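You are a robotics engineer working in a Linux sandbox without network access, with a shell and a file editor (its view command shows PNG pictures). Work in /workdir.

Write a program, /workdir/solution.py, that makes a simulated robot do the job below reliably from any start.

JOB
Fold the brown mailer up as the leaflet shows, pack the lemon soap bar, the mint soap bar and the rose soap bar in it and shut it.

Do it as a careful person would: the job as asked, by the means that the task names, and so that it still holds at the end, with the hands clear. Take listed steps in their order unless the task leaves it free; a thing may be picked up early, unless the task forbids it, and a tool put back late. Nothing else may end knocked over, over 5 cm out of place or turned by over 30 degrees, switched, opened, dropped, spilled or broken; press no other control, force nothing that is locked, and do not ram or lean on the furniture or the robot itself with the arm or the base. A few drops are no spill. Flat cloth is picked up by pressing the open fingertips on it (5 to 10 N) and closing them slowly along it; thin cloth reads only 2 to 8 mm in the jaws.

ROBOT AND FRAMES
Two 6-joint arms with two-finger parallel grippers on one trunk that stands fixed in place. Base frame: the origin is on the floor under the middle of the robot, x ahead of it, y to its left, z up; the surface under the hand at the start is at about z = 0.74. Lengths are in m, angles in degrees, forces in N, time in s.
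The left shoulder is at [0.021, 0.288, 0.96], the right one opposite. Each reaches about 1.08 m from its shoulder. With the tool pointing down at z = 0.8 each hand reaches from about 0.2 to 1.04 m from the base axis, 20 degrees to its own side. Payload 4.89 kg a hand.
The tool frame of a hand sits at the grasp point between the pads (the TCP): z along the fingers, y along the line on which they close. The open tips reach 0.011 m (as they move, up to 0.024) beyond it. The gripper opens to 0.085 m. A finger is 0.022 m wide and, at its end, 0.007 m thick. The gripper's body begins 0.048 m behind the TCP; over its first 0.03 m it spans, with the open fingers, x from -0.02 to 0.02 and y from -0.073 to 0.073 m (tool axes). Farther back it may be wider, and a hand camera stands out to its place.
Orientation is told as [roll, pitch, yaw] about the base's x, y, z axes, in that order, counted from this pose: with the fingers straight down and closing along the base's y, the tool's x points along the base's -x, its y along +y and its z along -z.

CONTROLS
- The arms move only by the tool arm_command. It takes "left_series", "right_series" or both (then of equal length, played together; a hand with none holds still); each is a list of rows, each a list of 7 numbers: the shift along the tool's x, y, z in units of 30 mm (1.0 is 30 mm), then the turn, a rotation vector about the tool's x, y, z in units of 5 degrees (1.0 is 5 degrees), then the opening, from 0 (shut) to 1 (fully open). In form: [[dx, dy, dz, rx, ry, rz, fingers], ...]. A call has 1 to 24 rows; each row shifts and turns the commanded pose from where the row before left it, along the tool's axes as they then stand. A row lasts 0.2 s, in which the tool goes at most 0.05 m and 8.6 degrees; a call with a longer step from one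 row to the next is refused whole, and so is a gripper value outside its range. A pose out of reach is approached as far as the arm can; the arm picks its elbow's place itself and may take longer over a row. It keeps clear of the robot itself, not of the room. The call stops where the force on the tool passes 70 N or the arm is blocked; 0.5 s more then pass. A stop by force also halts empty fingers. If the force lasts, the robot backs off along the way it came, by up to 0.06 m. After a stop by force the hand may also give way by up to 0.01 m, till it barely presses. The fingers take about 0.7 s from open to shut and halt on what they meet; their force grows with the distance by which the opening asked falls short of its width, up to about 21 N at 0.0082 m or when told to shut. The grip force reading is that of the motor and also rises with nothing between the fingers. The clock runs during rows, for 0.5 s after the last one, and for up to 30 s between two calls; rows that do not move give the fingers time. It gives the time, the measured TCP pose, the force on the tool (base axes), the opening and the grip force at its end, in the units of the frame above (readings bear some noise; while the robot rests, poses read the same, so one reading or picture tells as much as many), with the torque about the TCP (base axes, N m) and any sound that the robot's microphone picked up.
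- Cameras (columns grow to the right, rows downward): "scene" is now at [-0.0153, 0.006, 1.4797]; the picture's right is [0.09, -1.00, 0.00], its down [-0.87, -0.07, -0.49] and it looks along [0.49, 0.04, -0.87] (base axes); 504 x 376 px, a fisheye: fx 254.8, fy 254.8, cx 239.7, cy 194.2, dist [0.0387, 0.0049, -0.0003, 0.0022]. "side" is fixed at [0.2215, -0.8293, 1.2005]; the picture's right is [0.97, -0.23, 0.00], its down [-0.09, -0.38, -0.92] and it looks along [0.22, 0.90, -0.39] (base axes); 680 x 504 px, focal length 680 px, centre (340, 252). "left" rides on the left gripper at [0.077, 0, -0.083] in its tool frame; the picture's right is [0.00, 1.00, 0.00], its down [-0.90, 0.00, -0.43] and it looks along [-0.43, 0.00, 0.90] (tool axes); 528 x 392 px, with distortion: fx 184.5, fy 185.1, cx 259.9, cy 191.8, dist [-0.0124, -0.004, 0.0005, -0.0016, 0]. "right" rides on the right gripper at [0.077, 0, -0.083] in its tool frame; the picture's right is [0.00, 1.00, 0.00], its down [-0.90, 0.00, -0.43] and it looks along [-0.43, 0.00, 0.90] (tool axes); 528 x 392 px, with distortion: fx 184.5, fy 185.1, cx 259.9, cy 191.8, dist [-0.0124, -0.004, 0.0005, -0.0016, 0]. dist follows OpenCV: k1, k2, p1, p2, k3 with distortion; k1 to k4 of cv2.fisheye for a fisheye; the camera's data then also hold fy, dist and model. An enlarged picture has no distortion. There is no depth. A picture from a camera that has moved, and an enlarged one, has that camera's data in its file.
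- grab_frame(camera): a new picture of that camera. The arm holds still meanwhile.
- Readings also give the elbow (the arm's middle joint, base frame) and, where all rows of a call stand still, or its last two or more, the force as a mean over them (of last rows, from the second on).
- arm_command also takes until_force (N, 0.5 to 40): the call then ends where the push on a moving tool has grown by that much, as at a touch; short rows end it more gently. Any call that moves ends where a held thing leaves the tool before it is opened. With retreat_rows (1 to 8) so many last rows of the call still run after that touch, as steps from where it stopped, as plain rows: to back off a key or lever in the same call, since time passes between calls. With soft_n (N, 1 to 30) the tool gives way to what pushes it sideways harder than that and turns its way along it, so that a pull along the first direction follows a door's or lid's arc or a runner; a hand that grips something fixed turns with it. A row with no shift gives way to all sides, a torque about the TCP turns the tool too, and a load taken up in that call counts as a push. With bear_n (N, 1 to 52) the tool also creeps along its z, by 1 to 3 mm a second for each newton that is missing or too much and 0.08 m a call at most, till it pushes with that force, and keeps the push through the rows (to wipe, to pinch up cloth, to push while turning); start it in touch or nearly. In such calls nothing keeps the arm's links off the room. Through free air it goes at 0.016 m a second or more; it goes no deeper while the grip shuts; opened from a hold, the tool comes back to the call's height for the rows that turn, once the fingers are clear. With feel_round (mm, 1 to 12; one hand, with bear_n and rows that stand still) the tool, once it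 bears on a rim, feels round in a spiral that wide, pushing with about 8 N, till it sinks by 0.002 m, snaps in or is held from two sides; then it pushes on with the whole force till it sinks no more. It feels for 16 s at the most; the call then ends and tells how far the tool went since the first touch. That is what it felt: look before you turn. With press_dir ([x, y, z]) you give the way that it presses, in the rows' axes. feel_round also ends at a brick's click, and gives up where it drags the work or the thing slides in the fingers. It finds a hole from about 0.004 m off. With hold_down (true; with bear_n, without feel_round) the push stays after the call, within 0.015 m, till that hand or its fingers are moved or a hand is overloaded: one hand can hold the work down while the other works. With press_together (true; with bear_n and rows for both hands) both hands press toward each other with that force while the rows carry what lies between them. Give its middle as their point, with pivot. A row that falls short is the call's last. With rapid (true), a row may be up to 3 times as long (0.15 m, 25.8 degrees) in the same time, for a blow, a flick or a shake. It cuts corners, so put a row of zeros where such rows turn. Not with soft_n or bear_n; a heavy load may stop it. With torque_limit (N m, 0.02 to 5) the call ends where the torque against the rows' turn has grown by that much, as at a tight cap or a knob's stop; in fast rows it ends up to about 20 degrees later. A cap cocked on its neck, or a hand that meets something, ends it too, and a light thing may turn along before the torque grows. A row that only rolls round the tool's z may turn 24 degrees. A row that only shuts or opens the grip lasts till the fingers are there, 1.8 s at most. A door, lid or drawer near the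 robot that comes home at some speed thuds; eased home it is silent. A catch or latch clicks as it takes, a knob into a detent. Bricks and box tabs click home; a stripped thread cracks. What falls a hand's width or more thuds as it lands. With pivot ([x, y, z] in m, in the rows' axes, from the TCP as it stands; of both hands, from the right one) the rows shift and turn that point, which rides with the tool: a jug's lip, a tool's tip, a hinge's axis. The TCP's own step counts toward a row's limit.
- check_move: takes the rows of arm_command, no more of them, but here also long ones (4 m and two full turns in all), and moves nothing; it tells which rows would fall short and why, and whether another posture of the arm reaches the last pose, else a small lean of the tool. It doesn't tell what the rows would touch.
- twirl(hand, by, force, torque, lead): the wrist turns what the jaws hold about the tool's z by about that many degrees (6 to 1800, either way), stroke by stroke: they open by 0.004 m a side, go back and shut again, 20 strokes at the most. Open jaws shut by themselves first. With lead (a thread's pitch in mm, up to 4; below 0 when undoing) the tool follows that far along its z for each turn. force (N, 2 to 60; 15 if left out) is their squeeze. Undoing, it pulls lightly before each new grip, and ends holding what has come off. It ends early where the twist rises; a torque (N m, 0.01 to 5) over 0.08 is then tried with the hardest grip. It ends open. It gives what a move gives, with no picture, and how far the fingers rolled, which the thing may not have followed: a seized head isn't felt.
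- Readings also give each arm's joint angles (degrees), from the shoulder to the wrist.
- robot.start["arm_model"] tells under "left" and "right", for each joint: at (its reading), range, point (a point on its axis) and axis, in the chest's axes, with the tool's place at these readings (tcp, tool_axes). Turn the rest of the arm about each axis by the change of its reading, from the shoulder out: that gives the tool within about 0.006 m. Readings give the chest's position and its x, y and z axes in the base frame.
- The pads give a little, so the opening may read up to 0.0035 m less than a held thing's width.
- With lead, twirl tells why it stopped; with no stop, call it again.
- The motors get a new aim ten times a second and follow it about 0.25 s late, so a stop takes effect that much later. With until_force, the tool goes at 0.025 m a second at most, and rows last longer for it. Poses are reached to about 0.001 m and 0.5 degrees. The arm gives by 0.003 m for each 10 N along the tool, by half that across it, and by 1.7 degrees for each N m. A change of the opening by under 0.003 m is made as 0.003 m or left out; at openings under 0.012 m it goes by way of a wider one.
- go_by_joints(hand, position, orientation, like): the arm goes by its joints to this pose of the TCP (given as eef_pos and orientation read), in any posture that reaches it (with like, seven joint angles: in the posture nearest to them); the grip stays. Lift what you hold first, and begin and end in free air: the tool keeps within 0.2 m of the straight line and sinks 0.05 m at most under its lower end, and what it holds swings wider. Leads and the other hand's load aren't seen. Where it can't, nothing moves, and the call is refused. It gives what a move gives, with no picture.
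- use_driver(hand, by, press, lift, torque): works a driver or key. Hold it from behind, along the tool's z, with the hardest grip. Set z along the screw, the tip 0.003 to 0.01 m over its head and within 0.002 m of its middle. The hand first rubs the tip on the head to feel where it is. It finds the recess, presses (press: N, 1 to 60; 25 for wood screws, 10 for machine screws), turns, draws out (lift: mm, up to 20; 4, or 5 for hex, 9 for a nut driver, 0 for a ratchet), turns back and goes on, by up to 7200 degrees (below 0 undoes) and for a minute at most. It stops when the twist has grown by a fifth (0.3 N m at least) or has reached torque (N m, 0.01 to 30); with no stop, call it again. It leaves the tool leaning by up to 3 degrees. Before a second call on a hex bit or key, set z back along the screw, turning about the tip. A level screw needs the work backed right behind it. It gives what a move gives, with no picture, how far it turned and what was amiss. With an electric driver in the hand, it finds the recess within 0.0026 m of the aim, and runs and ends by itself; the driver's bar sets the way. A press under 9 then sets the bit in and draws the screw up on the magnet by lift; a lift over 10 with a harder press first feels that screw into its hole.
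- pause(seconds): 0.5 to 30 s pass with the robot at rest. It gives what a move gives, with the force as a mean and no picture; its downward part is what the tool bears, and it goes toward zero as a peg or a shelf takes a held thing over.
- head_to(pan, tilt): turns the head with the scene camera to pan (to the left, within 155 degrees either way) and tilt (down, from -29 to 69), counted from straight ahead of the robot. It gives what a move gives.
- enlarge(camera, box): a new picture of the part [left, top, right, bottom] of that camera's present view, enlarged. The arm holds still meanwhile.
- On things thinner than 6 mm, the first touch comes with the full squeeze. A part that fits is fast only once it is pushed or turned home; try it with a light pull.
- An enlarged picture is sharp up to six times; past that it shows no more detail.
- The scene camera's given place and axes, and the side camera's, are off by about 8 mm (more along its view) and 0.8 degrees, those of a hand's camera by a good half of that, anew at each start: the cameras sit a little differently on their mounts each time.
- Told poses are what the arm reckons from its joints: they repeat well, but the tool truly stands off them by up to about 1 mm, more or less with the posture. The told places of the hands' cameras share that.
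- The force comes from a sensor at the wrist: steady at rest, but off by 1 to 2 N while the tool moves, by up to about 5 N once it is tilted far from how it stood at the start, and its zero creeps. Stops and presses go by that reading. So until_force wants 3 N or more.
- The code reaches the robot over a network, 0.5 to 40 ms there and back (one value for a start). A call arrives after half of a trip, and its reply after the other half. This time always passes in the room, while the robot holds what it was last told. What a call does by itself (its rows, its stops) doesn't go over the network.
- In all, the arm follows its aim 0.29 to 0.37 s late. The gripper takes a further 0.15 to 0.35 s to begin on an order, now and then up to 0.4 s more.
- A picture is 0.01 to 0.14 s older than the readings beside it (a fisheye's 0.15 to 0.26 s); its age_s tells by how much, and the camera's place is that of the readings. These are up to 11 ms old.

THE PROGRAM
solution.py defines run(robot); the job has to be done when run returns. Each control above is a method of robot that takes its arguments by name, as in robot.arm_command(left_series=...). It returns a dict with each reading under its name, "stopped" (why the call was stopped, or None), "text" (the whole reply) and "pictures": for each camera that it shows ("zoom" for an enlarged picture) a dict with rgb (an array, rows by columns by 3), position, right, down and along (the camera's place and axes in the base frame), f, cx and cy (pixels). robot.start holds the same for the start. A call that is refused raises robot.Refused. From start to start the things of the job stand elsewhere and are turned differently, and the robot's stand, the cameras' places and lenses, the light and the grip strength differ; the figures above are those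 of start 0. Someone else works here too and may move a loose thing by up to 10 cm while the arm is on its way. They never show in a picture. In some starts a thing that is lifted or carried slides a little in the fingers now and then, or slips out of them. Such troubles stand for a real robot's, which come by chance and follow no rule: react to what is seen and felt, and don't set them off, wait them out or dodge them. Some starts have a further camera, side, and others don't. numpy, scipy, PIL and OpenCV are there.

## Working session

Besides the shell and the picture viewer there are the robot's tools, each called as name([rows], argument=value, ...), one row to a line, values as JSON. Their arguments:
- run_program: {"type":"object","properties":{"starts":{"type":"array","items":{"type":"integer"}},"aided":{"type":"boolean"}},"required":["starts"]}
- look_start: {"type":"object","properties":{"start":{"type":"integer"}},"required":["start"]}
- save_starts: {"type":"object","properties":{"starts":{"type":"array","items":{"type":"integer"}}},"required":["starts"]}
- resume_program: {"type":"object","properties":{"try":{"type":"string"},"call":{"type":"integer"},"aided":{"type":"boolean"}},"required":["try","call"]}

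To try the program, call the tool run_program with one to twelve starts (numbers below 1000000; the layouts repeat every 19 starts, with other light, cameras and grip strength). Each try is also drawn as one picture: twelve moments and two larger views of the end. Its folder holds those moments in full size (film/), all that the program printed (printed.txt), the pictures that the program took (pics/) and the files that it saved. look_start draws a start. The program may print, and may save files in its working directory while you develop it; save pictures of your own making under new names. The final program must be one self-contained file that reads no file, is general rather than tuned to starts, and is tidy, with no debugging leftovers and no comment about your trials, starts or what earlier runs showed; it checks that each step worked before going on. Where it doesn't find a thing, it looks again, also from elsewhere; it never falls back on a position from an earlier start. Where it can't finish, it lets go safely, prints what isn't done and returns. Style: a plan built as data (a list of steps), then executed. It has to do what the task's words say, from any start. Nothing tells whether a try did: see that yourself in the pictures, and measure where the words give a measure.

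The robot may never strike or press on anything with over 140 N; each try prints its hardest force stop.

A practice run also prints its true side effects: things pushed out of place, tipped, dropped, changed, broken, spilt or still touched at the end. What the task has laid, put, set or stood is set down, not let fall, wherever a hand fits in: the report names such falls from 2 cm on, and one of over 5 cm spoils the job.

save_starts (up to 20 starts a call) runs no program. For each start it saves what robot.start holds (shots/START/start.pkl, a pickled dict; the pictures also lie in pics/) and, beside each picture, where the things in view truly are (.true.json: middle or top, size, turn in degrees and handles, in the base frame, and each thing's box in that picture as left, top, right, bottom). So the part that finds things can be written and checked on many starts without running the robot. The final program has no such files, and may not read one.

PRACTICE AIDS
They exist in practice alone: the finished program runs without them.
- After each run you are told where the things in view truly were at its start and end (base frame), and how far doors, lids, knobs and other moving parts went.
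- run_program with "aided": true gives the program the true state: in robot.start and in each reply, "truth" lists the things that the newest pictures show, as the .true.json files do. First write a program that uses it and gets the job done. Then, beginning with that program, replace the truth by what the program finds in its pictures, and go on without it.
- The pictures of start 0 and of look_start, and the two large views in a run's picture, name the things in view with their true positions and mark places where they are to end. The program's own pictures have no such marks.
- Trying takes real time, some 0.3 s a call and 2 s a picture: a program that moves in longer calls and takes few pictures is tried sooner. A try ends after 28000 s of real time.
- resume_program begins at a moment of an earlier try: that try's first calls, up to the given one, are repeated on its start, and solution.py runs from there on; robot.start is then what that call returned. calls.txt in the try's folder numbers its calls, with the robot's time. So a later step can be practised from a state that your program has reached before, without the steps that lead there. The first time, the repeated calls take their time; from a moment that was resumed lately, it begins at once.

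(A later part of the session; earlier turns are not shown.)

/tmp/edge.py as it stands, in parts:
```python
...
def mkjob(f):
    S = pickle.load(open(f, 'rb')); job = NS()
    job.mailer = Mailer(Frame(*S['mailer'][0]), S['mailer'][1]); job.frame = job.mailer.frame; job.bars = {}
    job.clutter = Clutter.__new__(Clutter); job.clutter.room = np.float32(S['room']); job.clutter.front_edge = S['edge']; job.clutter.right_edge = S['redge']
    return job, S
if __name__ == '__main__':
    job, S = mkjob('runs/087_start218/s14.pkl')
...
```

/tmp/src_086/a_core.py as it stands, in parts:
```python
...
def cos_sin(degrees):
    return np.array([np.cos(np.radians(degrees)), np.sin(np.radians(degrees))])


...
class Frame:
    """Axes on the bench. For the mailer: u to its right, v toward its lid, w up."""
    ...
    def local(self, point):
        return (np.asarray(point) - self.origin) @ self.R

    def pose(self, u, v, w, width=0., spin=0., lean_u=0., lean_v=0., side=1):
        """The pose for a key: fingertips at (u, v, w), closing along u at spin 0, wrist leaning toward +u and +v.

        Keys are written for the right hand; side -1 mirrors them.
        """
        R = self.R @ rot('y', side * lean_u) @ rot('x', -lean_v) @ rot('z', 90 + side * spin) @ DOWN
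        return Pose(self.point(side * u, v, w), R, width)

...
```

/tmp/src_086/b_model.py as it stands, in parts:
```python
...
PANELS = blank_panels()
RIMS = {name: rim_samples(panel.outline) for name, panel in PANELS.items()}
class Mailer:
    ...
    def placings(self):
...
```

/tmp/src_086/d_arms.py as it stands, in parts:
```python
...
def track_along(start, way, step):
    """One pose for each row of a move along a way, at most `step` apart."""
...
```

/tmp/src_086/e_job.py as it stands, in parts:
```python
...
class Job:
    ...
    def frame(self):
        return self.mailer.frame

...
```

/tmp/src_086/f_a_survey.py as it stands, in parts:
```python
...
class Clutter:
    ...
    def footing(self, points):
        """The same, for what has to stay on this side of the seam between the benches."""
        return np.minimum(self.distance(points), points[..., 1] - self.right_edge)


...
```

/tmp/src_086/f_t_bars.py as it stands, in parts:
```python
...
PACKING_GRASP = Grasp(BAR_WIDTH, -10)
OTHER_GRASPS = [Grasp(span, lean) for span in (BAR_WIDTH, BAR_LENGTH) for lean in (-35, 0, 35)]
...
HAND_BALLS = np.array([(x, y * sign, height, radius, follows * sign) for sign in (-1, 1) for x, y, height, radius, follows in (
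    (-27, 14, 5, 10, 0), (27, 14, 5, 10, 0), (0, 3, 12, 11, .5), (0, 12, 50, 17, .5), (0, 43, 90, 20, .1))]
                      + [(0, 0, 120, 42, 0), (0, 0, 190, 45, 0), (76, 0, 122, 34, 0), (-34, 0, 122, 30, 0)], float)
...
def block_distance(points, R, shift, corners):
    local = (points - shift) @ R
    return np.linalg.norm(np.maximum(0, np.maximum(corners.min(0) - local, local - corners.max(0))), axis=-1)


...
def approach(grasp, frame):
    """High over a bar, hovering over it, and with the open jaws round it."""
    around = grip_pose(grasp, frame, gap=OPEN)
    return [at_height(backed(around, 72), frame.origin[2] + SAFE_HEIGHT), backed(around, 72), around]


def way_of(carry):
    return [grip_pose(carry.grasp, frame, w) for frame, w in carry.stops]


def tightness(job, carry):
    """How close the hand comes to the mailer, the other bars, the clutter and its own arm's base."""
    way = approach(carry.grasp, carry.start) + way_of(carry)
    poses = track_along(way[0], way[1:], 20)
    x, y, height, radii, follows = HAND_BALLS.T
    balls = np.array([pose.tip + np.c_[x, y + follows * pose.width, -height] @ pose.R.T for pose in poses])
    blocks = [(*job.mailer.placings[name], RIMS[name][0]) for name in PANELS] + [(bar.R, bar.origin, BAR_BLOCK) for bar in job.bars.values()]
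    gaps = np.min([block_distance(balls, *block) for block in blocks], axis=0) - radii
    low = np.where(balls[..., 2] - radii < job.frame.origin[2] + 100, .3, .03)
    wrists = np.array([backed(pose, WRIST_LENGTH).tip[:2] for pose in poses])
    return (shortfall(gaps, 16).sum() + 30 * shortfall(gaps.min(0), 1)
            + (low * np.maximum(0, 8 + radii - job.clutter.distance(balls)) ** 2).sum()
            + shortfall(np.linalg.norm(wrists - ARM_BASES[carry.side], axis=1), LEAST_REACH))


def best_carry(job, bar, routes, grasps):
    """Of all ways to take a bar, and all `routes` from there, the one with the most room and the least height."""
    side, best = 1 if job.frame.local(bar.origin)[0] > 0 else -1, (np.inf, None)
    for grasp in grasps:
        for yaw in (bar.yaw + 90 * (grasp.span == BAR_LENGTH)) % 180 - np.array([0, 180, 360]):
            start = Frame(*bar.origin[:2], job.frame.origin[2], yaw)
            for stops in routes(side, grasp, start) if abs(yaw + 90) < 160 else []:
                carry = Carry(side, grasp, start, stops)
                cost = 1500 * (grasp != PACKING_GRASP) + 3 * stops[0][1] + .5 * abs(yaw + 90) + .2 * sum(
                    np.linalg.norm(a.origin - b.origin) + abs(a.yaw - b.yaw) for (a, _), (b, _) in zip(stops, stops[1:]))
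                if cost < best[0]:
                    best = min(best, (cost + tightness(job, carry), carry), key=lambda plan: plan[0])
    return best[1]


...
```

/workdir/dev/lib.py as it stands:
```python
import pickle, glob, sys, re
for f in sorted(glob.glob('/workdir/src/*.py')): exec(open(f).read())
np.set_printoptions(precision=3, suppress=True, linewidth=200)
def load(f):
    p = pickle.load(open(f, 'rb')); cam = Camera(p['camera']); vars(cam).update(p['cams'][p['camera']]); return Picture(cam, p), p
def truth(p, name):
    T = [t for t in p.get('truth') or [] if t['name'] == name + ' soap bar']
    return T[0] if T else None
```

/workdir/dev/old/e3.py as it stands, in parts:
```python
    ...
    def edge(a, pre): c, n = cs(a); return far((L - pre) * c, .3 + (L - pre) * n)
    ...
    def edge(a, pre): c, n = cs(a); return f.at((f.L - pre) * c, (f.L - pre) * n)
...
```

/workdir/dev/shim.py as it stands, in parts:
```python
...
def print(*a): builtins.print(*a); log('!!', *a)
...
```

View /tmp/m.png

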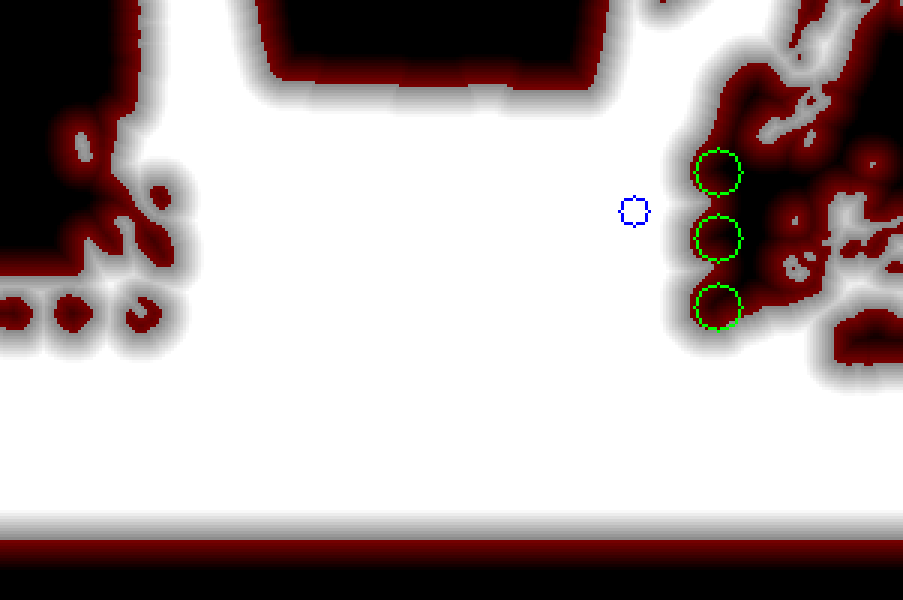

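```bash
cd /workdir && cat > /tmp/edge2.py <<'EOF'
exec(open('/tmp/edge.py').read().split("if __name__")[0])
from multiprocessing import Pool
L = {}
for f in sorted(glob.glob('runs/0[6-8]*/s12.pkl')):
    S = pickle.load(open(f, 'rb'))
    if 'redge' in S: L[int(f.split('start')[1].split('/')[0]) % 19] = f
def things(f):
    T = {}
    for v in sorted(glob.glob(f.replace('s12.pkl', 'v*.pkl')))[:14]:
        for t in pickle.load(open(v, 'rb')).get('truth') or []:
            if 'mailer' in t['name'] or 'soap' in t['name'] or 'size' not in t or 'centre' not in t or max(t['size'][:2]) > .1: continue
            T[t['name'], tuple(t['centre'][:2])] = (*(np.array(t['centre'][:2]) * 1000), max(t['size'][:2]) * 500 + 2, (t['centre'][2] + t['size'][2] / 2) * 1000)
    return np.array(list(T.values()))
def balls_of(carry):
    way = approach(carry.grasp, carry.start) + way_of(carry); poses = track_along(way[0], way[1:], 8)
    x, y, height, radii, follows = HAND_BALLS.T
    return np.array([pose.tip + np.c_[x, y + follows * pose.width, -height] @ pose.R.T for pose in poses]), radii
def clearance(job, carry, T):
    B, radii = balls_of(carry)
    d = np.maximum(0, np.linalg.norm(B[..., None, :2] - T[:, :2], axis=-1) - T[:, 2]); h = np.maximum(0, B[..., None, 2] - T[:, 3])
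    blocks = [(*job.mailer.placings[name], RIMS[name][0]) for name in PANELS]
    return (np.hypot(d, h) - radii[:, None]).min(), (np.min([block_distance(B, *b) for b in blocks], axis=0) - radii).min()
src = open('/workdir/src/f_t_bars.py').read(); base = src[src.index('def tightness'):src.index('def best_carry')]
VAR = {'now': base,
       'a': base.replace('+ 100, .3, .03', '+ 110, 1, .03').replace('8 + radii', '12 + radii'),
       'b': base.replace('+ 100, .3, .03', '+ 110, .6, .03').replace('8 + radii', '16 + radii'),
       'c': base.replace('+ 100, .3, .03', '+ 110, 2, .03').replace('8 + radii', '10 + radii')}
def work(k):
    f = L[k]; job, S = mkjob(f); T = things(f); rng = np.random.default_rng(k); out = []
    bars = [Frame(*b) for b in S['bars'].values()]; cases = [(0, b) for b in bars]
    for b in bars:
        c = best_carry(job, b, partial(routes_to_mailer, job), [PACKING_GRASP]); fr = [s[0] for s in c.stops]
        for _ in range(3):
            i = rng.integers(len(fr) - 1); t = rng.random(); o = fr[i].origin * (1 - t) + fr[i + 1].origin * t + np.r_[rng.normal(0, 8, 2), 16]
            cases.append((1, Frame(*o, fr[i].yaw * (1 - t) + fr[i + 1].yaw * t + rng.normal(0, 10))))
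        for _ in range(20):
            o = b.origin + np.r_[cos_sin(rng.random() * 360) * rng.uniform(30, 100), 0]; u, v, _ = job.frame.local(o)
            if job.clutter.footing(o) > 40 and (abs(u) > 150 or v > 130): cases.append((2, Frame(*o, rng.random() * 180))); break
    for kind, b in cases:
        row = [k, kind]
        for name, code in VAR.items():
            exec(code, globals()); c = best_carry(job, b, partial(routes_to_mailer, job), (PACKING_GRASP, *OTHER_GRASPS))
            row += [*clearance(job, c, T), c.grasp != PACKING_GRASP, c.stops[0][1]]
        out.append(row)
    return out
if __name__ == '__main__':
    print(sorted(L))
    with Pool() as P: R = np.array(sum(P.map(work, sorted(L)), []), float)
    np.save('/tmp/R.npy', R)
    for kind in (0, 1, 2):
        r = R[R[:, 1] == kind]
        for i, name in enumerate(VAR):
            c, m, o, w = r[:, 2 + 4 * i:6 + 4 * i].T
            print(kind, name, len(r), 'clutter <0/<5/<10:', (c < 0).sum(), (c < 5).sum(), (c < 10).sum(), 'min %.0f' % c.min(), '| mailer <0/<5:', (m < 0).sum(), (m < 5).sum(), '| other grasp', int(o.sum()), '| w', [(w == x).sum().item() for x in (36, 86, 260)])
EOF
nproc; time OMP_NUM_THREADS=1 python3 /tmp/edge2.py
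```

```text
2
[0, 1, 2, 3, 4, 5, 6, 7, 8, 9, 10, 11, 12, 13, 14, 15, 16, 17, 18]
0 now 57 clutter <0/<5/<10: 1 2 4 min -4 | mailer <0/<5: 1 2 | other grasp 1 | w [49, 6, 2]
0 a 57 clutter <0/<5/<10: 0 0 1 min 7 | mailer <0/<5: 0 1 | other grasp 7 | w [41, 13, 3]
0 b 57 clutter <0/<5/<10: 0 0 0 min 16 | mailer <0/<5: 0 1 | other grasp 6 | w [40, 14, 3]
0 c 57 clutter <0/<5/<10: 0 0 1 min 7 | mailer <0/<5: 0 1 | other grasp 7 | w [41, 13, 3]
1 now 171 clutter <0/<5/<10: 1 2 7 min -10 | mailer <0/<5: 0 3 | other grasp 4 | w [167, 3, 1]
1 a 171 clutter <0/<5/<10: 1 1 6 min -2 | mailer <0/<5: 0 4 | other grasp 6 | w [160, 10, 1]
1 b 171 clutter <0/<5/<10: 1 1 6 min -2 | mailer <0/<5: 0 4 | other grasp 7 | w [160, 9, 2]
1 c 171 clutter <0/<5/<10: 1 1 6 min -2 | mailer <0/<5: 0 4 | other grasp 7 | w [159, 11, 1]
2 now 57 clutter <0/<5/<10: 0 1 3 min 2 | mailer <0/<5: 0 0 | other grasp 3 | w [52, 3, 2]
2 a 57 clutter <0/<5/<10: 0 0 0 min 11 | mailer <0/<5: 0 0 | other grasp 4 | w [43, 12, 2]
2 b 57 clutter <0/<5/<10: 0 0 0 min 11 | mailer <0/<5: 0 0 | other grasp 4 | w [42, 12, 3]
2 c 57 clutter <0/<5/<10: 0 0 0 min 11 | mailer <0/<5: 0 0 | other grasp 5 | w [44, 11, 2]
real	1m5.437s
user	2m8.904s
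sys	0m0.158s
```

```bash
cd /workdir && python3 - <<'EOF'
s = open('/tmp/edge2.py').read()
i = s.index("src = open("); j = s.index("def work")
s = s[:i] + '''src = open('/workdir/src/f_t_bars.py').read(); base = src[src.index('def tightness'):src.index('def bar_in')]
def var(h, w, m, o): return base.replace('+ 100, .3, .03', '+ %s, %s, .03' % (h, w)).replace('8 + radii', '%s + radii' % m).replace('1500 *', '%s *' % o)
VAR = {'now': base, 'a': var(110, .6, 16, 4000), 'b': var(110, .3, 18, 2500), 'c': var(110, .6, 16, 8000)}
''' + s[j:] + '''    print(R[(R[:, 2::4] < 6).any(1) | (R[:, 3::4] < 3).any(1) | (R[:, 1] == 0) & (R[:, 4::4] > 0).any(1)].round())
'''
open('/tmp/edge2.py', 'w').write(s)
EOF
time OMP_NUM_THREADS=1 python3 /tmp/edge2.py
```

```text
[0, 1, 2, 3, 4, 5, 6, 7, 8, 9, 10, 11, 12, 13, 14, 15, 16, 17, 18]
0 now 57 clutter <0/<5/<10: 1 2 4 min -4 | mailer <0/<5: 1 2 | other grasp 1 | w [49, 6, 2]
0 a 57 clutter <0/<5/<10: 1 2 2 min -4 | mailer <0/<5: 1 2 | other grasp 1 | w [39, 16, 2]
0 b 57 clutter <0/<5/<10: 1 2 2 min -4 | mailer <0/<5: 1 2 | other grasp 2 | w [41, 14, 2]
0 c 57 clutter <0/<5/<10: 1 2 2 min -4 | mailer <0/<5: 1 2 | other grasp 1 | w [39, 16, 2]
1 now 171 clutter <0/<5/<10: 1 3 7 min -10 | mailer <0/<5: 0 3 | other grasp 7 | w [167, 2, 2]
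1 a 171 clutter <0/<5/<10: 1 1 5 min -2 | mailer <0/<5: 3 7 | other grasp 3 | w [156, 12, 3]
1 b 171 clutter <0/<5/<10: 1 1 5 min -2 | mailer <0/<5: 2 6 | other grasp 4 | w [159, 9, 3]
1 c 171 clutter <0/<5/<10: 1 1 5 min -2 | mailer <0/<5: 3 7 | other grasp 0 | w [155, 14, 2]
2 now 57 clutter <0/<5/<10: 0 1 3 min 2 | mailer <0/<5: 0 0 | other grasp 3 | w [52, 3, 2]
2 a 57 clutter <0/<5/<10: 0 0 0 min 11 | mailer <0/<5: 0 0 | other grasp 3 | w [41, 13, 3]
2 b 57 clutter <0/<5/<10: 0 0 0 min 11 | mailer <0/<5: 0 0 | other grasp 3 | w [44, 10, 3]
2 c 57 clutter <0/<5/<10: 0 0 0 min 11 | mailer <0/<5: 1 1 | other grasp 2 | w [41, 13, 3]
[[  0.   0.   6.  17.   0.  36.  25.  20.   0.  86.  25.  20.   0.  86.  25.  20.   0.  86.]
 [  1.   1.   4.  16.   1.  36.  10.  -4.   0.  36.  10.  -4.   0.  36.  10.  -4.   0.  36.]
 [  2.   0.  12.  -0.   0.  86.  12.  -0.   0.  86.  12.  -0.   0.  86.  12.  -0.   0.  86.]
 [  2.   1.   2.  16.   0.  36.   8.  71.   0. 260.   8.  71.   0. 260.   8.  71.   0. 260.]
 [  2.   2.   2.  17.   0.  36.  54.  75.   0. 260.  54.  75.   0. 260.  54.  75.   0. 260.]
 [  3.   0.  -4.  16.   0.  36.  -4.  16.   0.  36.  -4.  16.   0.  36.  -4.  16.   0.  36.]
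 [  6.   0.   3.  20.   0.  36.   3.  29.   0.  86.   3.  29.   0.  86.   3.  29.   0.  86.]
 [  8.   1.  24.  19.   1.  36.  30.  -5.   0.  36.  24.  17.   1.  36.  30.  -5.   0.  36.]
 [  8.   1.  22.   3.   0.  36.  26.   3.   0.  36.  26.   3.   0.  36.  26.   3.   0.  36.]
 [  9.   1. -10.  17.   0.  36.  -2.   1.   0.  86.  -2.   1.   0.  86.  -2.   1.   0.  86.]
 [  9.   2.   6.  10.   0.  36.  29.   6.   0.  36.  29.   6.   0.  36.  29.   6.   0.  36.]
 [ 13.   1.  73.  33.   1.  36.  75.  -1.   0.  86.  75.  -1.   0.  86.  75.  -1.   0.  86.]
 [ 13.   2.  48.  14.   1.  36.  48.  14.   1.  36.  48.  14.   1.  36.  68.  -7.   0.  36.]
 [ 14.   0.  23.  17.   0.  36.  23.  20.   0.  86.  18.  16.   1.  86.  23.  20.   0.  86.]
 [ 15.   0.  26.  14.   1.  36.  39.  15.   1.  36.  39.  15.   1.  36.  39.  15.   1.  36.]
 [ 16.   1.   6.  17.   0.  36.   6.  20.   0.  86.   6.  17.   0.  36.   6.  20.   0.  86.]
 [ 17.   1. 119.   3.   0.  36. 119.   3.   0.  36. 119.   3.   0.  36. 119.   3.   0.  36.]]
real	0m56.666s
user	1m48.554s
sys	0m0.071s
```

```bash
cd /workdir && sed -i "s/^VAR = {'now': base.*/VAR = {'now': base, 'a': var(110, .4, 16, 1500), 'b': var(110, .6, 16, 2000), 'c': var(110, .6, 14, 1500)}/" /tmp/edge2.py && OMP_NUM_THREADS=1 python3 /tmp/edge2.py
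```

```text
[0, 1, 2, 3, 4, 5, 6, 7, 8, 9, 10, 11, 12, 13, 14, 15, 16, 17, 18]
0 now 57 clutter <0/<5/<10: 1 2 4 min -4 | mailer <0/<5: 1 2 | other grasp 1 | w [49, 6, 2]
0 a 57 clutter <0/<5/<10: 1 1 1 min -4 | mailer <0/<5: 1 2 | other grasp 3 | w [41, 14, 2]
0 b 57 clutter <0/<5/<10: 1 1 1 min -4 | mailer <0/<5: 1 2 | other grasp 3 | w [40, 15, 2]
0 c 57 clutter <0/<5/<10: 1 1 1 min -4 | mailer <0/<5: 1 2 | other grasp 3 | w [41, 14, 2]
1 now 171 clutter <0/<5/<10: 1 3 7 min -10 | mailer <0/<5: 0 3 | other grasp 7 | w [167, 2, 2]
1 a 171 clutter <0/<5/<10: 1 2 6 min -2 | mailer <0/<5: 0 4 | other grasp 9 | w [162, 6, 3]
1 b 171 clutter <0/<5/<10: 1 1 5 min -2 | mailer <0/<5: 2 6 | other grasp 5 | w [157, 11, 3]
1 c 171 clutter <0/<5/<10: 1 2 6 min -2 | mailer <0/<5: 0 4 | other grasp 9 | w [161, 7, 3]
2 now 57 clutter <0/<5/<10: 0 1 3 min 2 | mailer <0/<5: 0 0 | other grasp 3 | w [52, 3, 2]
2 a 57 clutter <0/<5/<10: 0 0 0 min 11 | mailer <0/<5: 0 0 | other grasp 3 | w [44, 10, 3]
2 b 57 clutter <0/<5/<10: 0 0 0 min 11 | mailer <0/<5: 0 0 | other grasp 3 | w [41, 13, 3]
2 c 57 clutter <0/<5/<10: 0 0 0 min 11 | mailer <0/<5: 0 0 | other grasp 3 | w [43, 11, 3]
[[  0.   0.   6.  17.   0.  36.  25.  20.   0.  86.  25.  20.   0.  86.  25.  20.   0.  86.]
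 [  1.   1.   4.  16.   1.  36.   4.  16.   1.  36.  10.  -4.   0.  36.   4.  16.   1.  36.]
 [  2.   0.  12.  -0.   0.  86.  12.  -0.   0.  86.  12.  -0.   0.  86.  12.  -0.   0.  86.]
 [  2.   1.   2.  16.   0.  36.   8.  71.   0. 260.   8.  71.   0. 260.   8.  71.   0. 260.]
 [  2.   2.   2.  17.   0.  36.  54.  75.   0. 260.  54.  75.   0. 260.  54.  75.   0. 260.]
 [  3.   0.  -4.  16.   0.  36.  -4.  16.   0.  36.  -4.  16.   0.  36.  -4.  16.   0.  36.]
 [  6.   0.   3.  20.   0.  36.  43.  13.   1.  36.  43.  13.   1.  36.  43.  13.   1.  36.]
 [  8.   1.  22.   3.   0.  36.  26.   3.   0.  36.  26.   3.   0.  36.  26.   3.   0.  36.]
 [  9.   1. -10.  17.   0.  36.  -2.   1.   0.  86.  -2.   1.   0.  86.  -2.   1.   0.  86.]
 [  9.   2.   6.  10.   0.  36.  29.   6.   0.  36.  29.   6.   0.  36.  29.   6.   0.  36.]
 [ 13.   1.  73.  33.   1.  36.  73.  33.   1.  36.  75.  -1.   0.  86.  73.  33.   1.  36.]
 [ 14.   0.  23.  17.   0.  36.  18.  16.   1.  86.  18.  16.   1.  86.  18.  16.   1.  86.]
 [ 15.   0.  26.  14.   1.  36.  39.  15.   1.  36.  39.  15.   1.  36.  39.  15.   1.  36.]
 [ 16.   1.   6.  17.   0.  36.   6.  17.   0.  36.   6.  20.   0.  86.   6.  17.   0.  36.]
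 [ 17.   1. 119.   3.   0.  36. 119.   3.   0.  36. 119.   3.   0.  36. 119.   3.   0.  36.]]
```

```bash
cd /workdir && sed -i 's/job.frame.origin\[2\] + 100, .3, .03)/job.frame.origin[2] + 110, .4, .03)/; s/np.maximum(0, 8 + radii - job.clutter/np.maximum(0, 16 + radii - job.clutter/' src/f_t_bars.py && diff src/f_t_bars.py /tmp/src_086/f_t_bars.py; dev/build
```

```text
57c57
<     low = np.where(balls[..., 2] - radii < job.frame.origin[2] + 110, .4, .03)
---
>     low = np.where(balls[..., 2] - radii < job.frame.origin[2] + 100, .3, .03)
60c60
<             + (low * np.maximum(0, 16 + radii - job.clutter.distance(balls)) ** 2).sum()
---
>             + (low * np.maximum(0, 8 + radii - job.clutter.distance(balls)) ** 2).sum()
```

run_program(starts=[228,229,230,231,233,234,236,237,241,242,243,244], aided=true)

```text
start 228: the program ran to its end; ended at 866 s after 398 calls; force stops 0; side effects: none; picture: runs/088_start228/film.png
truly, at the start (base frame, m): brown mailer middle [0.353, -0.044, 0.741], turned -96.0 degrees; lemon soap bar middle [0.58, 0.125, 0.748], turned -33.0 degrees; brown mailer inside top [0.357, -0.044, 0.743], turned -96.0 degrees; mint soap bar middle [0.478, -0.254, 0.748], turned 62.0 degrees; rose soap bar middle [0.59, -0.301, 0.748], turned -170.0 degrees; filter housing middle [0.565, -0.503, 0.789], turned -90.0 degrees; soap parcel leaflet middle [0.771, -0.066, 0.873], turned -88.0 degrees; blue button middle [0.52, 0.23, 0.747], turned -90.0 degrees; brown mailer left lid wing middle [0.528, 0.044, 0.741], turned to 0.0 degrees (shut 90.0, open 0.0); filter housing middle [0.475, -0.503, 0.789], turned -90.0 degrees; red ringed valve middle [0.45, 0.23, 0.774], turned -90.0 degrees; red button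 middle [0.52, 0.288, 0.747], turned -90.0 degrees; silt cartridge middle [0.56, -0.585, 0.783], turned -90.0 degrees; brown mailer left back ear middle [0.446, 0.06, 0.741], turned to 0.0 degrees (shut 90.0, open 0.0); brown mailer tuck flap middle [0.594, -0.069, 0.741], turned to -0.0 degrees (shut 90.0, open 0.0); blue ringed valve middle [0.45, 0.288, 0.774], turned -90.0 degrees
truly, at the end (base frame, m): brown mailer middle [0.357, -0.048, 0.741], turned -78.0 degrees; lemon soap bar middle [0.349, 0.01, 0.751], turned -81.0 degrees; brown mailer inside top [0.361, -0.047, 0.743], turned -78.0 degrees; mint soap bar middle [0.375, -0.103, 0.751], turned 106.0 degrees; rose soap bar middle [0.361, -0.046, 0.751], turned -78.0 degrees; blue ringed valve middle [0.45, 0.288, 0.774], turned -90.0 degrees; valve collar middle [0.355, 0.335, 0.754], turned -90.0 degrees; red ringed valve middle [0.45, 0.23, 0.774], turned -90.0 degrees; spout ring middle [0.367, 0.255, 0.746], turned -90.0 degrees; valve collar middle [0.355, 0.41, 0.754], turned -90.0 degrees; red button middle [0.52, 0.288, 0.747], turned -90.0 degrees; brown mailer right wall top middle [0.376, -0.136, 0.804], turned to 92.1 degrees (shut 90.0, open 0.0); filter housing middle [0.385, -0.503, 0.789], turned -90.0 degrees; blue button middle [0.52, 0.23, 0.747], turned -90.0 degrees; filter housing middle [0.475, -0.503, 0.789], turned -90.0 degrees; brown mailer right outer wall middle [0.377, -0.139, 0.773], turned to 89.6 degrees (shut 90.0, open 0.0)
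truly, parts that move: brown mailer left lid wing turns from 90 (shut) to 0 (open) degrees: 0 at the start, 0 to 147.5 on the way, 89 at the end; brown mailer left back ear turns from 90 (shut) to 0 (open) degrees: 0 at the start, -26.8 to 157.4 on the way, 89.5 at the end; brown mailer tuck flap turns from 90 (shut) to 0 (open) degrees: -0 at the start, -49.5 to 118.2 on the way, 88.3 at the end; brown mailer right inner wall turns from 90 (shut) to 0 (open) degrees: -0 at the start, -0 to 139.5 on the way, 87.3 at the end; brown mailer right wall top turns from 90 (shut) to 0 (open) degrees: -0 at the start, -0.6 to 94.3 on the way, 92.1 at the end; brown mailer back wall turns from 90 (shut) to 0 (open) degrees: -0 at the start, -0.1 to 147.4 on the way, 91.1 at the end; brown mailer left outer wall turns from 90 (shut) to 0 (open) degrees: -0 at the start, -0.1 to 90.5 on the way, 89.6 at the end; brown mailer lid turns from 90 (shut) to 0 (open) degrees: -0 at the start, -11.6 to 91.3 on the way, 91.3 at the end
Trouble while trying to pack the mint soap bar: the mint bar is not where it was seen
Trouble while trying to pack the mint soap bar: the mint bar is not where it was seen

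start 229: the program ran to its end; ended at 834 s after 412 calls; force stops 0; side effects: none; picture: runs/088_start229/film.png
truly, at the start (base frame, m): brown mailer middle [0.311, -0.013, 0.741], turned -103.0 degrees; lemon soap bar middle [0.591, 0.251, 0.748], turned 127.0 degrees; brown mailer inside top [0.315, -0.014, 0.743], turned -103.0 degrees; mint soap bar middle [0.36, -0.231, 0.748], turned 160.0 degrees; rose soap bar middle [0.688, -0.286, 0.748], turned -93.0 degrees; filter housing middle [0.565, -0.453, 0.789], turned -90.0 degrees; blue button middle [0.52, 0.28, 0.747], turned -90.0 degrees; filter housing middle [0.475, -0.453, 0.789], turned -90.0 degrees; red button middle [0.52, 0.338, 0.747], turned -90.0 degrees; red ringed valve middle [0.45, 0.28, 0.774], turned -90.0 degrees; silt cartridge middle [0.56, -0.535, 0.783], turned -90.0 degrees; blue ringed valve middle [0.45, 0.338, 0.774], turned -90.0 degrees; mineral cartridge middle [0.48, -0.535, 0.783], turned -90.0 degrees; soap parcel leaflet middle [0.773, 0.0, 0.873], turned -88.0 degrees; filter housing middle [0.385, -0.453, 0.789], turned -90.0 degrees; brown mailer left lid wing middle [0.495, 0.053, 0.741], turned to 0.0 degrees (shut 90.0, open 0.0)
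truly, at the end (base frame, m): brown mailer middle [0.361, 0.048, 0.741], turned -96.0 degrees; lemon soap bar middle [0.591, 0.251, 0.748], turned 127.0 degrees; brown mailer inside top [0.365, 0.048, 0.743], turned -96.0 degrees; mint soap bar middle [0.366, -0.231, 0.748], turned 152.0 degrees; rose soap bar middle [0.688, -0.286, 0.748], turned -93.0 degrees; brown mailer left lid wing middle [0.425, 0.147, 0.854], turned to 0.4 degrees (shut 90.0, open 0.0); blue ringed valve middle [0.45, 0.338, 0.774], turned -90.0 degrees; red ringed valve middle [0.452, 0.281, 0.774], turned -94.0 degrees; filter housing middle [0.385, -0.453, 0.789], turned -90.0 degrees; brown mailer left inner wall middle [0.378, 0.208, 0.779], turned to 87.1 degrees (shut 90.0, open 0.0); filter housing middle [0.475, -0.453, 0.789], turned -90.0 degrees; spout ring middle [0.366, 0.306, 0.746], turned -90.0 degrees; valve collar middle [0.355, 0.385, 0.754], turned -90.0 degrees; red button middle [0.52, 0.338, 0.747], turned -90.0 degrees; blue button middle [0.52, 0.28, 0.747], turned -90.0 degrees; brown mailer left wall top middle [0.378, 0.207, 0.748], turned to 2.0 degrees (shut 90.0, open 0.0)
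truly, parts that move: brown mailer left lid wing turns from 90 (shut) to 0 (open) degrees: 0 at the start, 0 to 0.7 on the way, 0.4 at the end; brown mailer left inner wall turns from 90 (shut) to 0 (open) degrees: -0 at the start, -0 to 146.5 on the way, 87.1 at the end; brown mailer back wall turns from 90 (shut) to 0 (open) degrees: -0 at the start, -0 to 147.2 on the way, 89.5 at the end; brown mailer right back ear turns from 90 (shut) to 0 (open) degrees: 0 at the start, -11.6 to 158 on the way, 89.4 at the end; brown mailer front wall turns from 90 (shut) to 0 (open) degrees: 0 at the start, 0 to 151.6 on the way, 90.8 at the end; brown mailer left back ear turns from 90 (shut) to 0 (open) degrees: 0 at the start, -26.1 to 158.7 on the way, 90.3 at the end; brown mailer lid turns from 90 (shut) to 0 (open) degrees: -0 at the start, -0.7 to 6 on the way, -0.7 at the end; brown mailer right outer wall turns from 90 (shut) to 0 (open) degrees: -0 at the start, -0 to 90.5 on the way, 89.6 at the end
Trouble while trying to fold the left side wall up and roll it in: the left outer wall stands at 12 degrees instead of 90
Trouble while trying to fold the left side wall up and roll it in: something lies on the mailer
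Trouble while trying to fold the left side wall up and roll it in: the left outer wall stands at 12 degrees instead of 90
Trouble while trying to fold the left side wall up and roll it in: the left outer wall stands at 6 degrees instead of 90
Not done: fold the left side wall up and roll it in

start 230: the program ran to its end; ended at 743 s after 336 calls; force stops 0; side effects: none; picture: runs/088_start230/film.png
truly, at the start (base frame, m): brown mailer middle [0.354, -0.003, 0.741], turned -71.0 degrees; lemon soap bar middle [0.534, 0.222, 0.748], turned 70.0 degrees; brown mailer inside top [0.358, -0.001, 0.743], turned -71.0 degrees; mint soap bar middle [0.685, -0.244, 0.748], turned -63.0 degrees; rose soap bar middle [0.548, -0.201, 0.748], turned -34.0 degrees; filter housing middle [0.565, -0.453, 0.789], turned -90.0 degrees; soap parcel leaflet middle [0.753, 0.05, 0.873], turned -88.0 degrees; filter housing middle [0.475, -0.453, 0.789], turned -90.0 degrees; brown mailer right inner wall middle [0.417, -0.186, 0.741], turned to -0.0 degrees (shut 90.0, open 0.0); filter housing middle [0.385, -0.453, 0.789], turned -90.0 degrees; brown mailer right wall top middle [0.406, -0.154, 0.741], turned to -0.0 degrees (shut 90.0, open 0.0); brown mailer right back ear middle [0.468, -0.082, 0.741], turned to 0.0 degrees (shut 90.0, open 0.0); brown mailer right outer wall middle [0.395, -0.121, 0.741], turned to -0.0 degrees (shut 90.0, open 0.0); brown mailer tuck flap middle [0.583, 0.076, 0.741], turned to -0.0 degrees (shut 90.0, open 0.0); blue button middle [0.52, 0.28, 0.747], turned -90.0 degrees; silt cartridge middle [0.56, -0.535, 0.783], turned -90.0 degrees
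truly, at the end (base frame, m): brown mailer middle [0.349, 0.004, 0.741], turned -88.0 degrees; lemon soap bar middle [0.351, 0.056, 0.751], turned -92.0 degrees; brown mailer inside top [0.353, 0.004, 0.743], turned -88.0 degrees; mint soap bar middle [0.355, -0.049, 0.751], turned -84.0 degrees; rose soap bar middle [0.353, 0.004, 0.751], turned -88.0 degrees; blue ringed valve middle [0.45, 0.338, 0.774], turned -90.0 degrees; red ringed valve middle [0.45, 0.28, 0.774], turned -90.0 degrees; filter housing middle [0.385, -0.453, 0.789], turned -90.0 degrees; filter housing middle [0.475, -0.453, 0.789], turned -90.0 degrees; spout ring middle [0.367, 0.305, 0.746], turned -90.0 degrees; valve collar middle [0.355, 0.385, 0.754], turned -90.0 degrees; red button middle [0.52, 0.338, 0.747], turned -90.0 degrees; blue button middle [0.52, 0.28, 0.747], turned -90.0 degrees; filter housing middle [0.565, -0.453, 0.789], turned -90.0 degrees; valve collar middle [0.355, 0.46, 0.754], turned -90.0 degrees; carbon cartridge middle [0.4, -0.535, 0.783], turned -90.0 degrees
truly, parts that move: brown mailer right inner wall turns from 90 (shut) to 0 (open) degrees: -0 at the start, -0 to 140.4 on the way, 86.6 at the end; brown mailer right wall top turns from 90 (shut) to 0 (open) degrees: -0 at the start, -0.5 to 94.1 on the way, 92.8 at the end; brown mailer right back ear turns from 90 (shut) to 0 (open) degrees: 0 at the start, -27.4 to 155.5 on the way, 89.5 at the end; brown mailer right outer wall turns from 90 (shut) to 0 (open) degrees: -0 at the start, -0 to 90.5 on the way, 89.6 at the end; brown mailer tuck flap turns from 90 (shut) to 0 (open) degrees: -0 at the start, -50.4 to 117 on the way, 88.7 at the end; brown mailer back wall turns from 90 (shut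) to 0 (open) degrees: -0 at the start, -0.1 to 147.6 on the way, 91.1 at the end; brown mailer lid turns from 90 (shut) to 0 (open) degrees: -0 at the start, -11.3 to 90.9 on the way, 90.9 at the end; brown mailer left back ear turns from 90 (shut) to 0 (open) degrees: 0 at the start, -27.4 to 158.8 on the way, 89.5 at the end

start 231: the program ran to its end; ended at 759 s after 334 calls; force stops 0; side effects: none; picture: runs/088_start231/film.png
truly, at the start (base frame, m): brown mailer middle [0.451, -0.13, 0.741], turned -90.0 degrees; lemon soap bar middle [0.67, 0.091, 0.748], turned -22.0 degrees; brown mailer inside top [0.455, -0.13, 0.743], turned -90.0 degrees; mint soap bar middle [0.567, -0.361, 0.748], turned -87.0 degrees; rose soap bar middle [0.735, -0.271, 0.748], turned 158.0 degrees; filter housing middle [0.485, -0.453, 0.789], turned -90.0 degrees; filter housing middle [0.575, -0.453, 0.789], turned -90.0 degrees; carbon cartridge middle [0.5, -0.535, 0.783], turned -90.0 degrees; mineral cartridge middle [0.58, -0.535, 0.783], turned -90.0 degrees; filter housing middle [0.665, -0.453, 0.789], turned -90.0 degrees; red ringed valve middle [0.55, 0.28, 0.774], turned -90.0 degrees; brown mailer left inner wall middle [0.45, 0.064, 0.741], turned to -0.0 degrees (shut 90.0, open 0.0); brown mailer right inner wall middle [0.452, -0.324, 0.741], turned to -0.0 degrees (shut 90.0, open 0.0); brown mailer left wall top middle [0.45, 0.03, 0.741], turned to -0.0 degrees (shut 90.0, open 0.0); brown mailer left back ear middle [0.532, -0.017, 0.741], turned to 0.0 degrees (shut 90.0, open 0.0); brown mailer right wall top middle [0.452, -0.29, 0.741], turned to -0.0 degrees (shut 90.0, open 0.0)
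truly, at the end (base frame, m): brown mailer middle [0.449, -0.091, 0.741], turned -89.0 degrees; lemon soap bar middle [0.453, -0.038, 0.751], turned -93.0 degrees; brown mailer inside top [0.453, -0.091, 0.743], turned -89.0 degrees; mint soap bar middle [0.455, -0.144, 0.751], turned -85.0 degrees; rose soap bar middle [0.454, -0.091, 0.751], turned 91.0 degrees; brown mailer right wall top middle [0.45, -0.181, 0.805], turned to 90.3 degrees (shut 90.0, open 0.0); valve collar middle [0.455, 0.385, 0.754], turned -90.0 degrees; filter housing middle [0.485, -0.453, 0.789], turned -90.0 degrees; spout ring middle [0.467, 0.305, 0.746], turned -90.0 degrees; brown mailer right outer wall middle [0.45, -0.184, 0.773], turned to 89.6 degrees (shut 90.0, open 0.0); brown mailer right lid wing middle [0.451, -0.173, 0.78], turned to 89.0 degrees (shut 90.0, open 0.0); brown mailer right front ear middle [0.42, -0.181, 0.772], turned to 89.7 degrees (shut 90.0, open 0.0); blue ringed valve middle [0.55, 0.338, 0.774], turned -90.0 degrees; brown mailer right inner wall middle [0.45, -0.177, 0.774], turned to 89.0 degrees (shut 90.0, open 0.0); red ringed valve middle [0.55, 0.28, 0.774], turned -90.0 degrees; brown mailer right back ear middle [0.478, -0.18, 0.771], turned to 89.9 degrees (shut 90.0, open 0.0)
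truly, parts that move: brown mailer left inner wall turns from 90 (shut) to 0 (open) degrees: -0 at the start, -0 to 139.4 on the way, 90.1 at the end; brown mailer right inner wall turns from 90 (shut) to 0 (open) degrees: -0 at the start, -0 to 139.8 on the way, 89 at the end; brown mailer left wall top turns from 90 (shut) to 0 (open) degrees: -0 at the start, -0.5 to 92.8 on the way, 89.2 at the end; brown mailer left back ear turns from 90 (shut) to 0 (open) degrees: 0 at the start, -24.5 to 158.8 on the way, 89.5 at the end; brown mailer right wall top turns from 90 (shut) to 0 (open) degrees: -0 at the start, -0 to 92.1 on the way, 90.3 at the end; brown mailer right outer wall turns from 90 (shut) to 0 (open) degrees: -0 at the start, -0 to 90.4 on the way, 89.6 at the end; brown mailer right front ear turns from 90 (shut) to 0 (open) degrees: -0 at the start, -45.7 to 151.5 on the way, 89.7 at the end; brown mailer right back ear turns from 90 (shut) to 0 (open) degrees: 0 at the start, -24.5 to 156.3 on the way, 89.9 at the end

start 233: the program ran to its end; ended at 751 s after 332 calls; force stops 0; side effects: none; picture: runs/088_start233/film.png
truly, at the start (base frame, m): brown mailer middle [0.362, 0.02, 0.741], turned -64.0 degrees; lemon soap bar middle [0.55, 0.266, 0.748], turned 154.0 degrees; brown mailer inside top [0.365, 0.022, 0.743], turned -64.0 degrees; mint soap bar middle [0.448, -0.294, 0.748], turned 42.0 degrees; rose soap bar middle [0.656, -0.163, 0.748], turned 132.0 degrees; filter housing middle [0.565, -0.403, 0.789], turned -90.0 degrees; silt cartridge middle [0.56, -0.485, 0.783], turned -90.0 degrees; filter housing middle [0.475, -0.403, 0.789], turned -90.0 degrees; soap parcel leaflet middle [0.756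, 0.124, 0.873], turned -95.0 degrees; mineral cartridge middle [0.48, -0.485, 0.783], turned -90.0 degrees; filter housing middle [0.385, -0.403, 0.789], turned -90.0 degrees; blue button middle [0.52, 0.33, 0.747], turned -90.0 degrees; red button middle [0.52, 0.388, 0.747], turned -90.0 degrees; brown mailer tuck flap middle [0.58, 0.125, 0.741], turned to -0.0 degrees (shut 90.0, open 0.0); carbon cartridge middle [0.4, -0.485, 0.783], turned -90.0 degrees; mixer tap leaflet middle [0.733, 0.58, 0.873], turned -90.0 degrees
truly, at the end (base frame, m): brown mailer middle [0.352, 0.005, 0.741], turned -87.0 degrees; lemon soap bar middle [0.353, 0.061, 0.751], turned 89.0 degrees; brown mailer inside top [0.356, 0.005, 0.743], turned -87.0 degrees; mint soap bar middle [0.359, -0.05, 0.751], turned 98.0 degrees; rose soap bar middle [0.355, 0.006, 0.751], turned 92.0 degrees; filter housing middle [0.385, -0.403, 0.789], turned -90.0 degrees; filter housing middle [0.475, -0.403, 0.789], turned -90.0 degrees; red ringed valve middle [0.45, 0.33, 0.774], turned -90.0 degrees; blue ringed valve middle [0.45, 0.388, 0.774], turned -90.0 degrees; spout ring middle [0.367, 0.355, 0.746], turned -90.0 degrees; filter housing middle [0.565, -0.403, 0.789], turned -90.0 degrees; blue button middle [0.52, 0.33, 0.747], turned -90.0 degrees; carbon cartridge middle [0.4, -0.485, 0.783], turned -90.0 degrees; valve collar middle [0.355, 0.435, 0.754], turned -90.0 degrees; red button middle [0.52, 0.388, 0.747], turned -90.0 degrees; mineral cartridge middle [0.48, -0.485, 0.783], turned -90.0 degrees
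truly, parts that move: brown mailer tuck flap turns from 90 (shut) to 0 (open) degrees: -0 at the start, -53 to 120.1 on the way, 88.7 at the end; brown mailer back wall turns from 90 (shut) to 0 (open) degrees: -0 at the start, -0 to 147.2 on the way, 91 at the end; brown mailer lid turns from 90 (shut) to 0 (open) degrees: -0 at the start, -11.6 to 90.9 on the way, 90.9 at the end; brown mailer left back ear turns from 90 (shut) to 0 (open) degrees: 0 at the start, -26.3 to 157.5 on the way, 89.5 at the end; brown mailer right back ear turns from 90 (shut) to 0 (open) degrees: 0 at the start, -26.3 to 157.2 on the way, 90 at the end; brown mailer left outer wall turns from 90 (shut) to 0 (open) degrees: -0 at the start, -0.1 to 90.5 on the way, 89.6 at the end; brown mailer right outer wall turns from 90 (shut) to 0 (open) degrees: -0 at the start, -0.1 to 90.4 on the way, 89.6 at the end; brown mailer left lid wing turns from 90 (shut) to 0 (open) degrees: 0 at the start, -0.5 to 150.7 on the way, 89 at the end

start 234: the program ran to its end; ended at 761 s after 346 calls; force stops 0; side effects: none; picture: runs/088_start234/film.png
truly, at the start (base frame, m): brown mailer middle [0.309, -0.052, 0.741], turned -78.0 degrees; lemon soap bar middle [0.509, 0.186, 0.748], turned 135.0 degrees; brown mailer inside top [0.313, -0.051, 0.743], turned -78.0 degrees; mint soap bar middle [0.564, -0.347, 0.748], turned -62.0 degrees; rose soap bar middle [0.513, -0.198, 0.748], turned -113.0 degrees; filter housing middle [0.565, -0.453, 0.789], turned -90.0 degrees; silt cartridge middle [0.56, -0.535, 0.783], turned -90.0 degrees; filter housing middle [0.475, -0.453, 0.789], turned -90.0 degrees; mineral cartridge middle [0.48, -0.535, 0.783], turned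 -90.0 degrees; brown mailer left lid wing middle [0.447, 0.086, 0.741], turned to 0.0 degrees (shut 90.0, open 0.0); brown mailer tuck flap middle [0.546, 0.0, 0.741], turned to -0.0 degrees (shut 90.0, open 0.0); red ringed valve middle [0.45, 0.28, 0.774], turned -90.0 degrees; blue button middle [0.52, 0.28, 0.747], turned -90.0 degrees; brown mailer lid middle [0.47, -0.016, 0.741], turned to -0.0 degrees (shut 90.0, open 0.0); brown mailer left back ear middle [0.365, 0.076, 0.741], turned to 0.0 degrees (shut 90.0, open 0.0); blue ringed valve middle [0.45, 0.338, 0.774], turned -90.0 degrees
truly, at the end (base frame, m): brown mailer middle [0.345, -0.015, 0.741], turned -88.0 degrees; lemon soap bar middle [0.347, 0.037, 0.751], turned 88.0 degrees; brown mailer inside top [0.349, -0.015, 0.743], turned -88.0 degrees; mint soap bar middle [0.352, -0.068, 0.751], turned -84.0 degrees; rose soap bar middle [0.347, -0.015, 0.751], turned 92.0 degrees; blue ringed valve middle [0.45, 0.338, 0.774], turned -90.0 degrees; red ringed valve middle [0.45, 0.28, 0.774], turned -90.0 degrees; filter housing middle [0.385, -0.453, 0.789], turned -90.0 degrees; filter housing middle [0.475, -0.453, 0.789], turned -90.0 degrees; spout ring middle [0.367, 0.305, 0.746], turned -90.0 degrees; valve collar middle [0.355, 0.385, 0.754], turned -90.0 degrees; red button middle [0.52, 0.338, 0.747], turned -90.0 degrees; blue button middle [0.52, 0.28, 0.747], turned -90.0 degrees; filter housing middle [0.565, -0.453, 0.789], turned -90.0 degrees; valve collar middle [0.355, 0.46, 0.754], turned -90.0 degrees; brown mailer right wall top middle [0.348, -0.105, 0.804], turned to 90.7 degrees (shut 90.0, open 0.0)
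truly, parts that move: brown mailer left lid wing turns from 90 (shut) to 0 (open) degrees: 0 at the start, 0 to 147 on the way, 89 at the end; brown mailer tuck flap turns from 90 (shut) to 0 (open) degrees: -0 at the start, -50.1 to 118.3 on the way, 89.1 at the end; brown mailer lid turns from 90 (shut) to 0 (open) degrees: -0 at the start, -12 to 90.5 on the way, 90.5 at the end; brown mailer left back ear turns from 90 (shut) to 0 (open) degrees: 0 at the start, -27.1 to 158.3 on the way, 89.5 at the end; brown mailer right inner wall turns from 90 (shut) to 0 (open) degrees: -0 at the start, -0 to 140.1 on the way, 88.6 at the end; brown mailer back wall turns from 90 (shut) to 0 (open) degrees: -0 at the start, -0 to 147.5 on the way, 91.1 at the end; brown mailer right back ear turns from 90 (shut) to 0 (open) degrees: 0 at the start, -27.1 to 154.9 on the way, 89.5 at the end; brown mailer front wall turns from 90 (shut) to 0 (open) degrees: 0 at the start, 0 to 151.7 on the way, 89.2 at the end

start 236: the program ran to its end; ended at 763 s after 338 calls; force stops 0; side effects: none; picture: runs/088_start236/film.png
truly, at the start (base frame, m): brown mailer middle [0.479, 0.045, 0.741], turned -100.0 degrees; lemon soap bar middle [0.625, 0.221, 0.748], turned 118.0 degrees; brown mailer inside top [0.483, 0.045, 0.743], turned -100.0 degrees; mint soap bar middle [0.617, -0.168, 0.748], turned 23.0 degrees; rose soap bar middle [0.715, -0.137, 0.748], turned -175.0 degrees; filter housing middle [0.715, -0.303, 0.789], turned -90.0 degrees; filter housing middle [0.625, -0.303, 0.789], turned -90.0 degrees; silt cartridge middle [0.71, -0.385, 0.783], turned -90.0 degrees; mineral cartridge middle [0.63, -0.385, 0.783], turned -90.0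 degrees; filter housing middle [0.535, -0.303, 0.789], turned -90.0 degrees; red ringed valve middle [0.6, 0.43, 0.774], turned -90.0 degrees; blue button middle [0.67, 0.43, 0.747], turned -90.0 degrees; carbon cartridge middle [0.55, -0.385, 0.783], turned -90.0 degrees; brown mailer left inner wall middle [0.513, 0.236, 0.741], turned to -0.0 degrees (shut 90.0, open 0.0); blue ringed valve middle [0.6, 0.488, 0.774], turned -90.0 degrees; red button middle [0.67, 0.488, 0.747], turned -90.0 degrees
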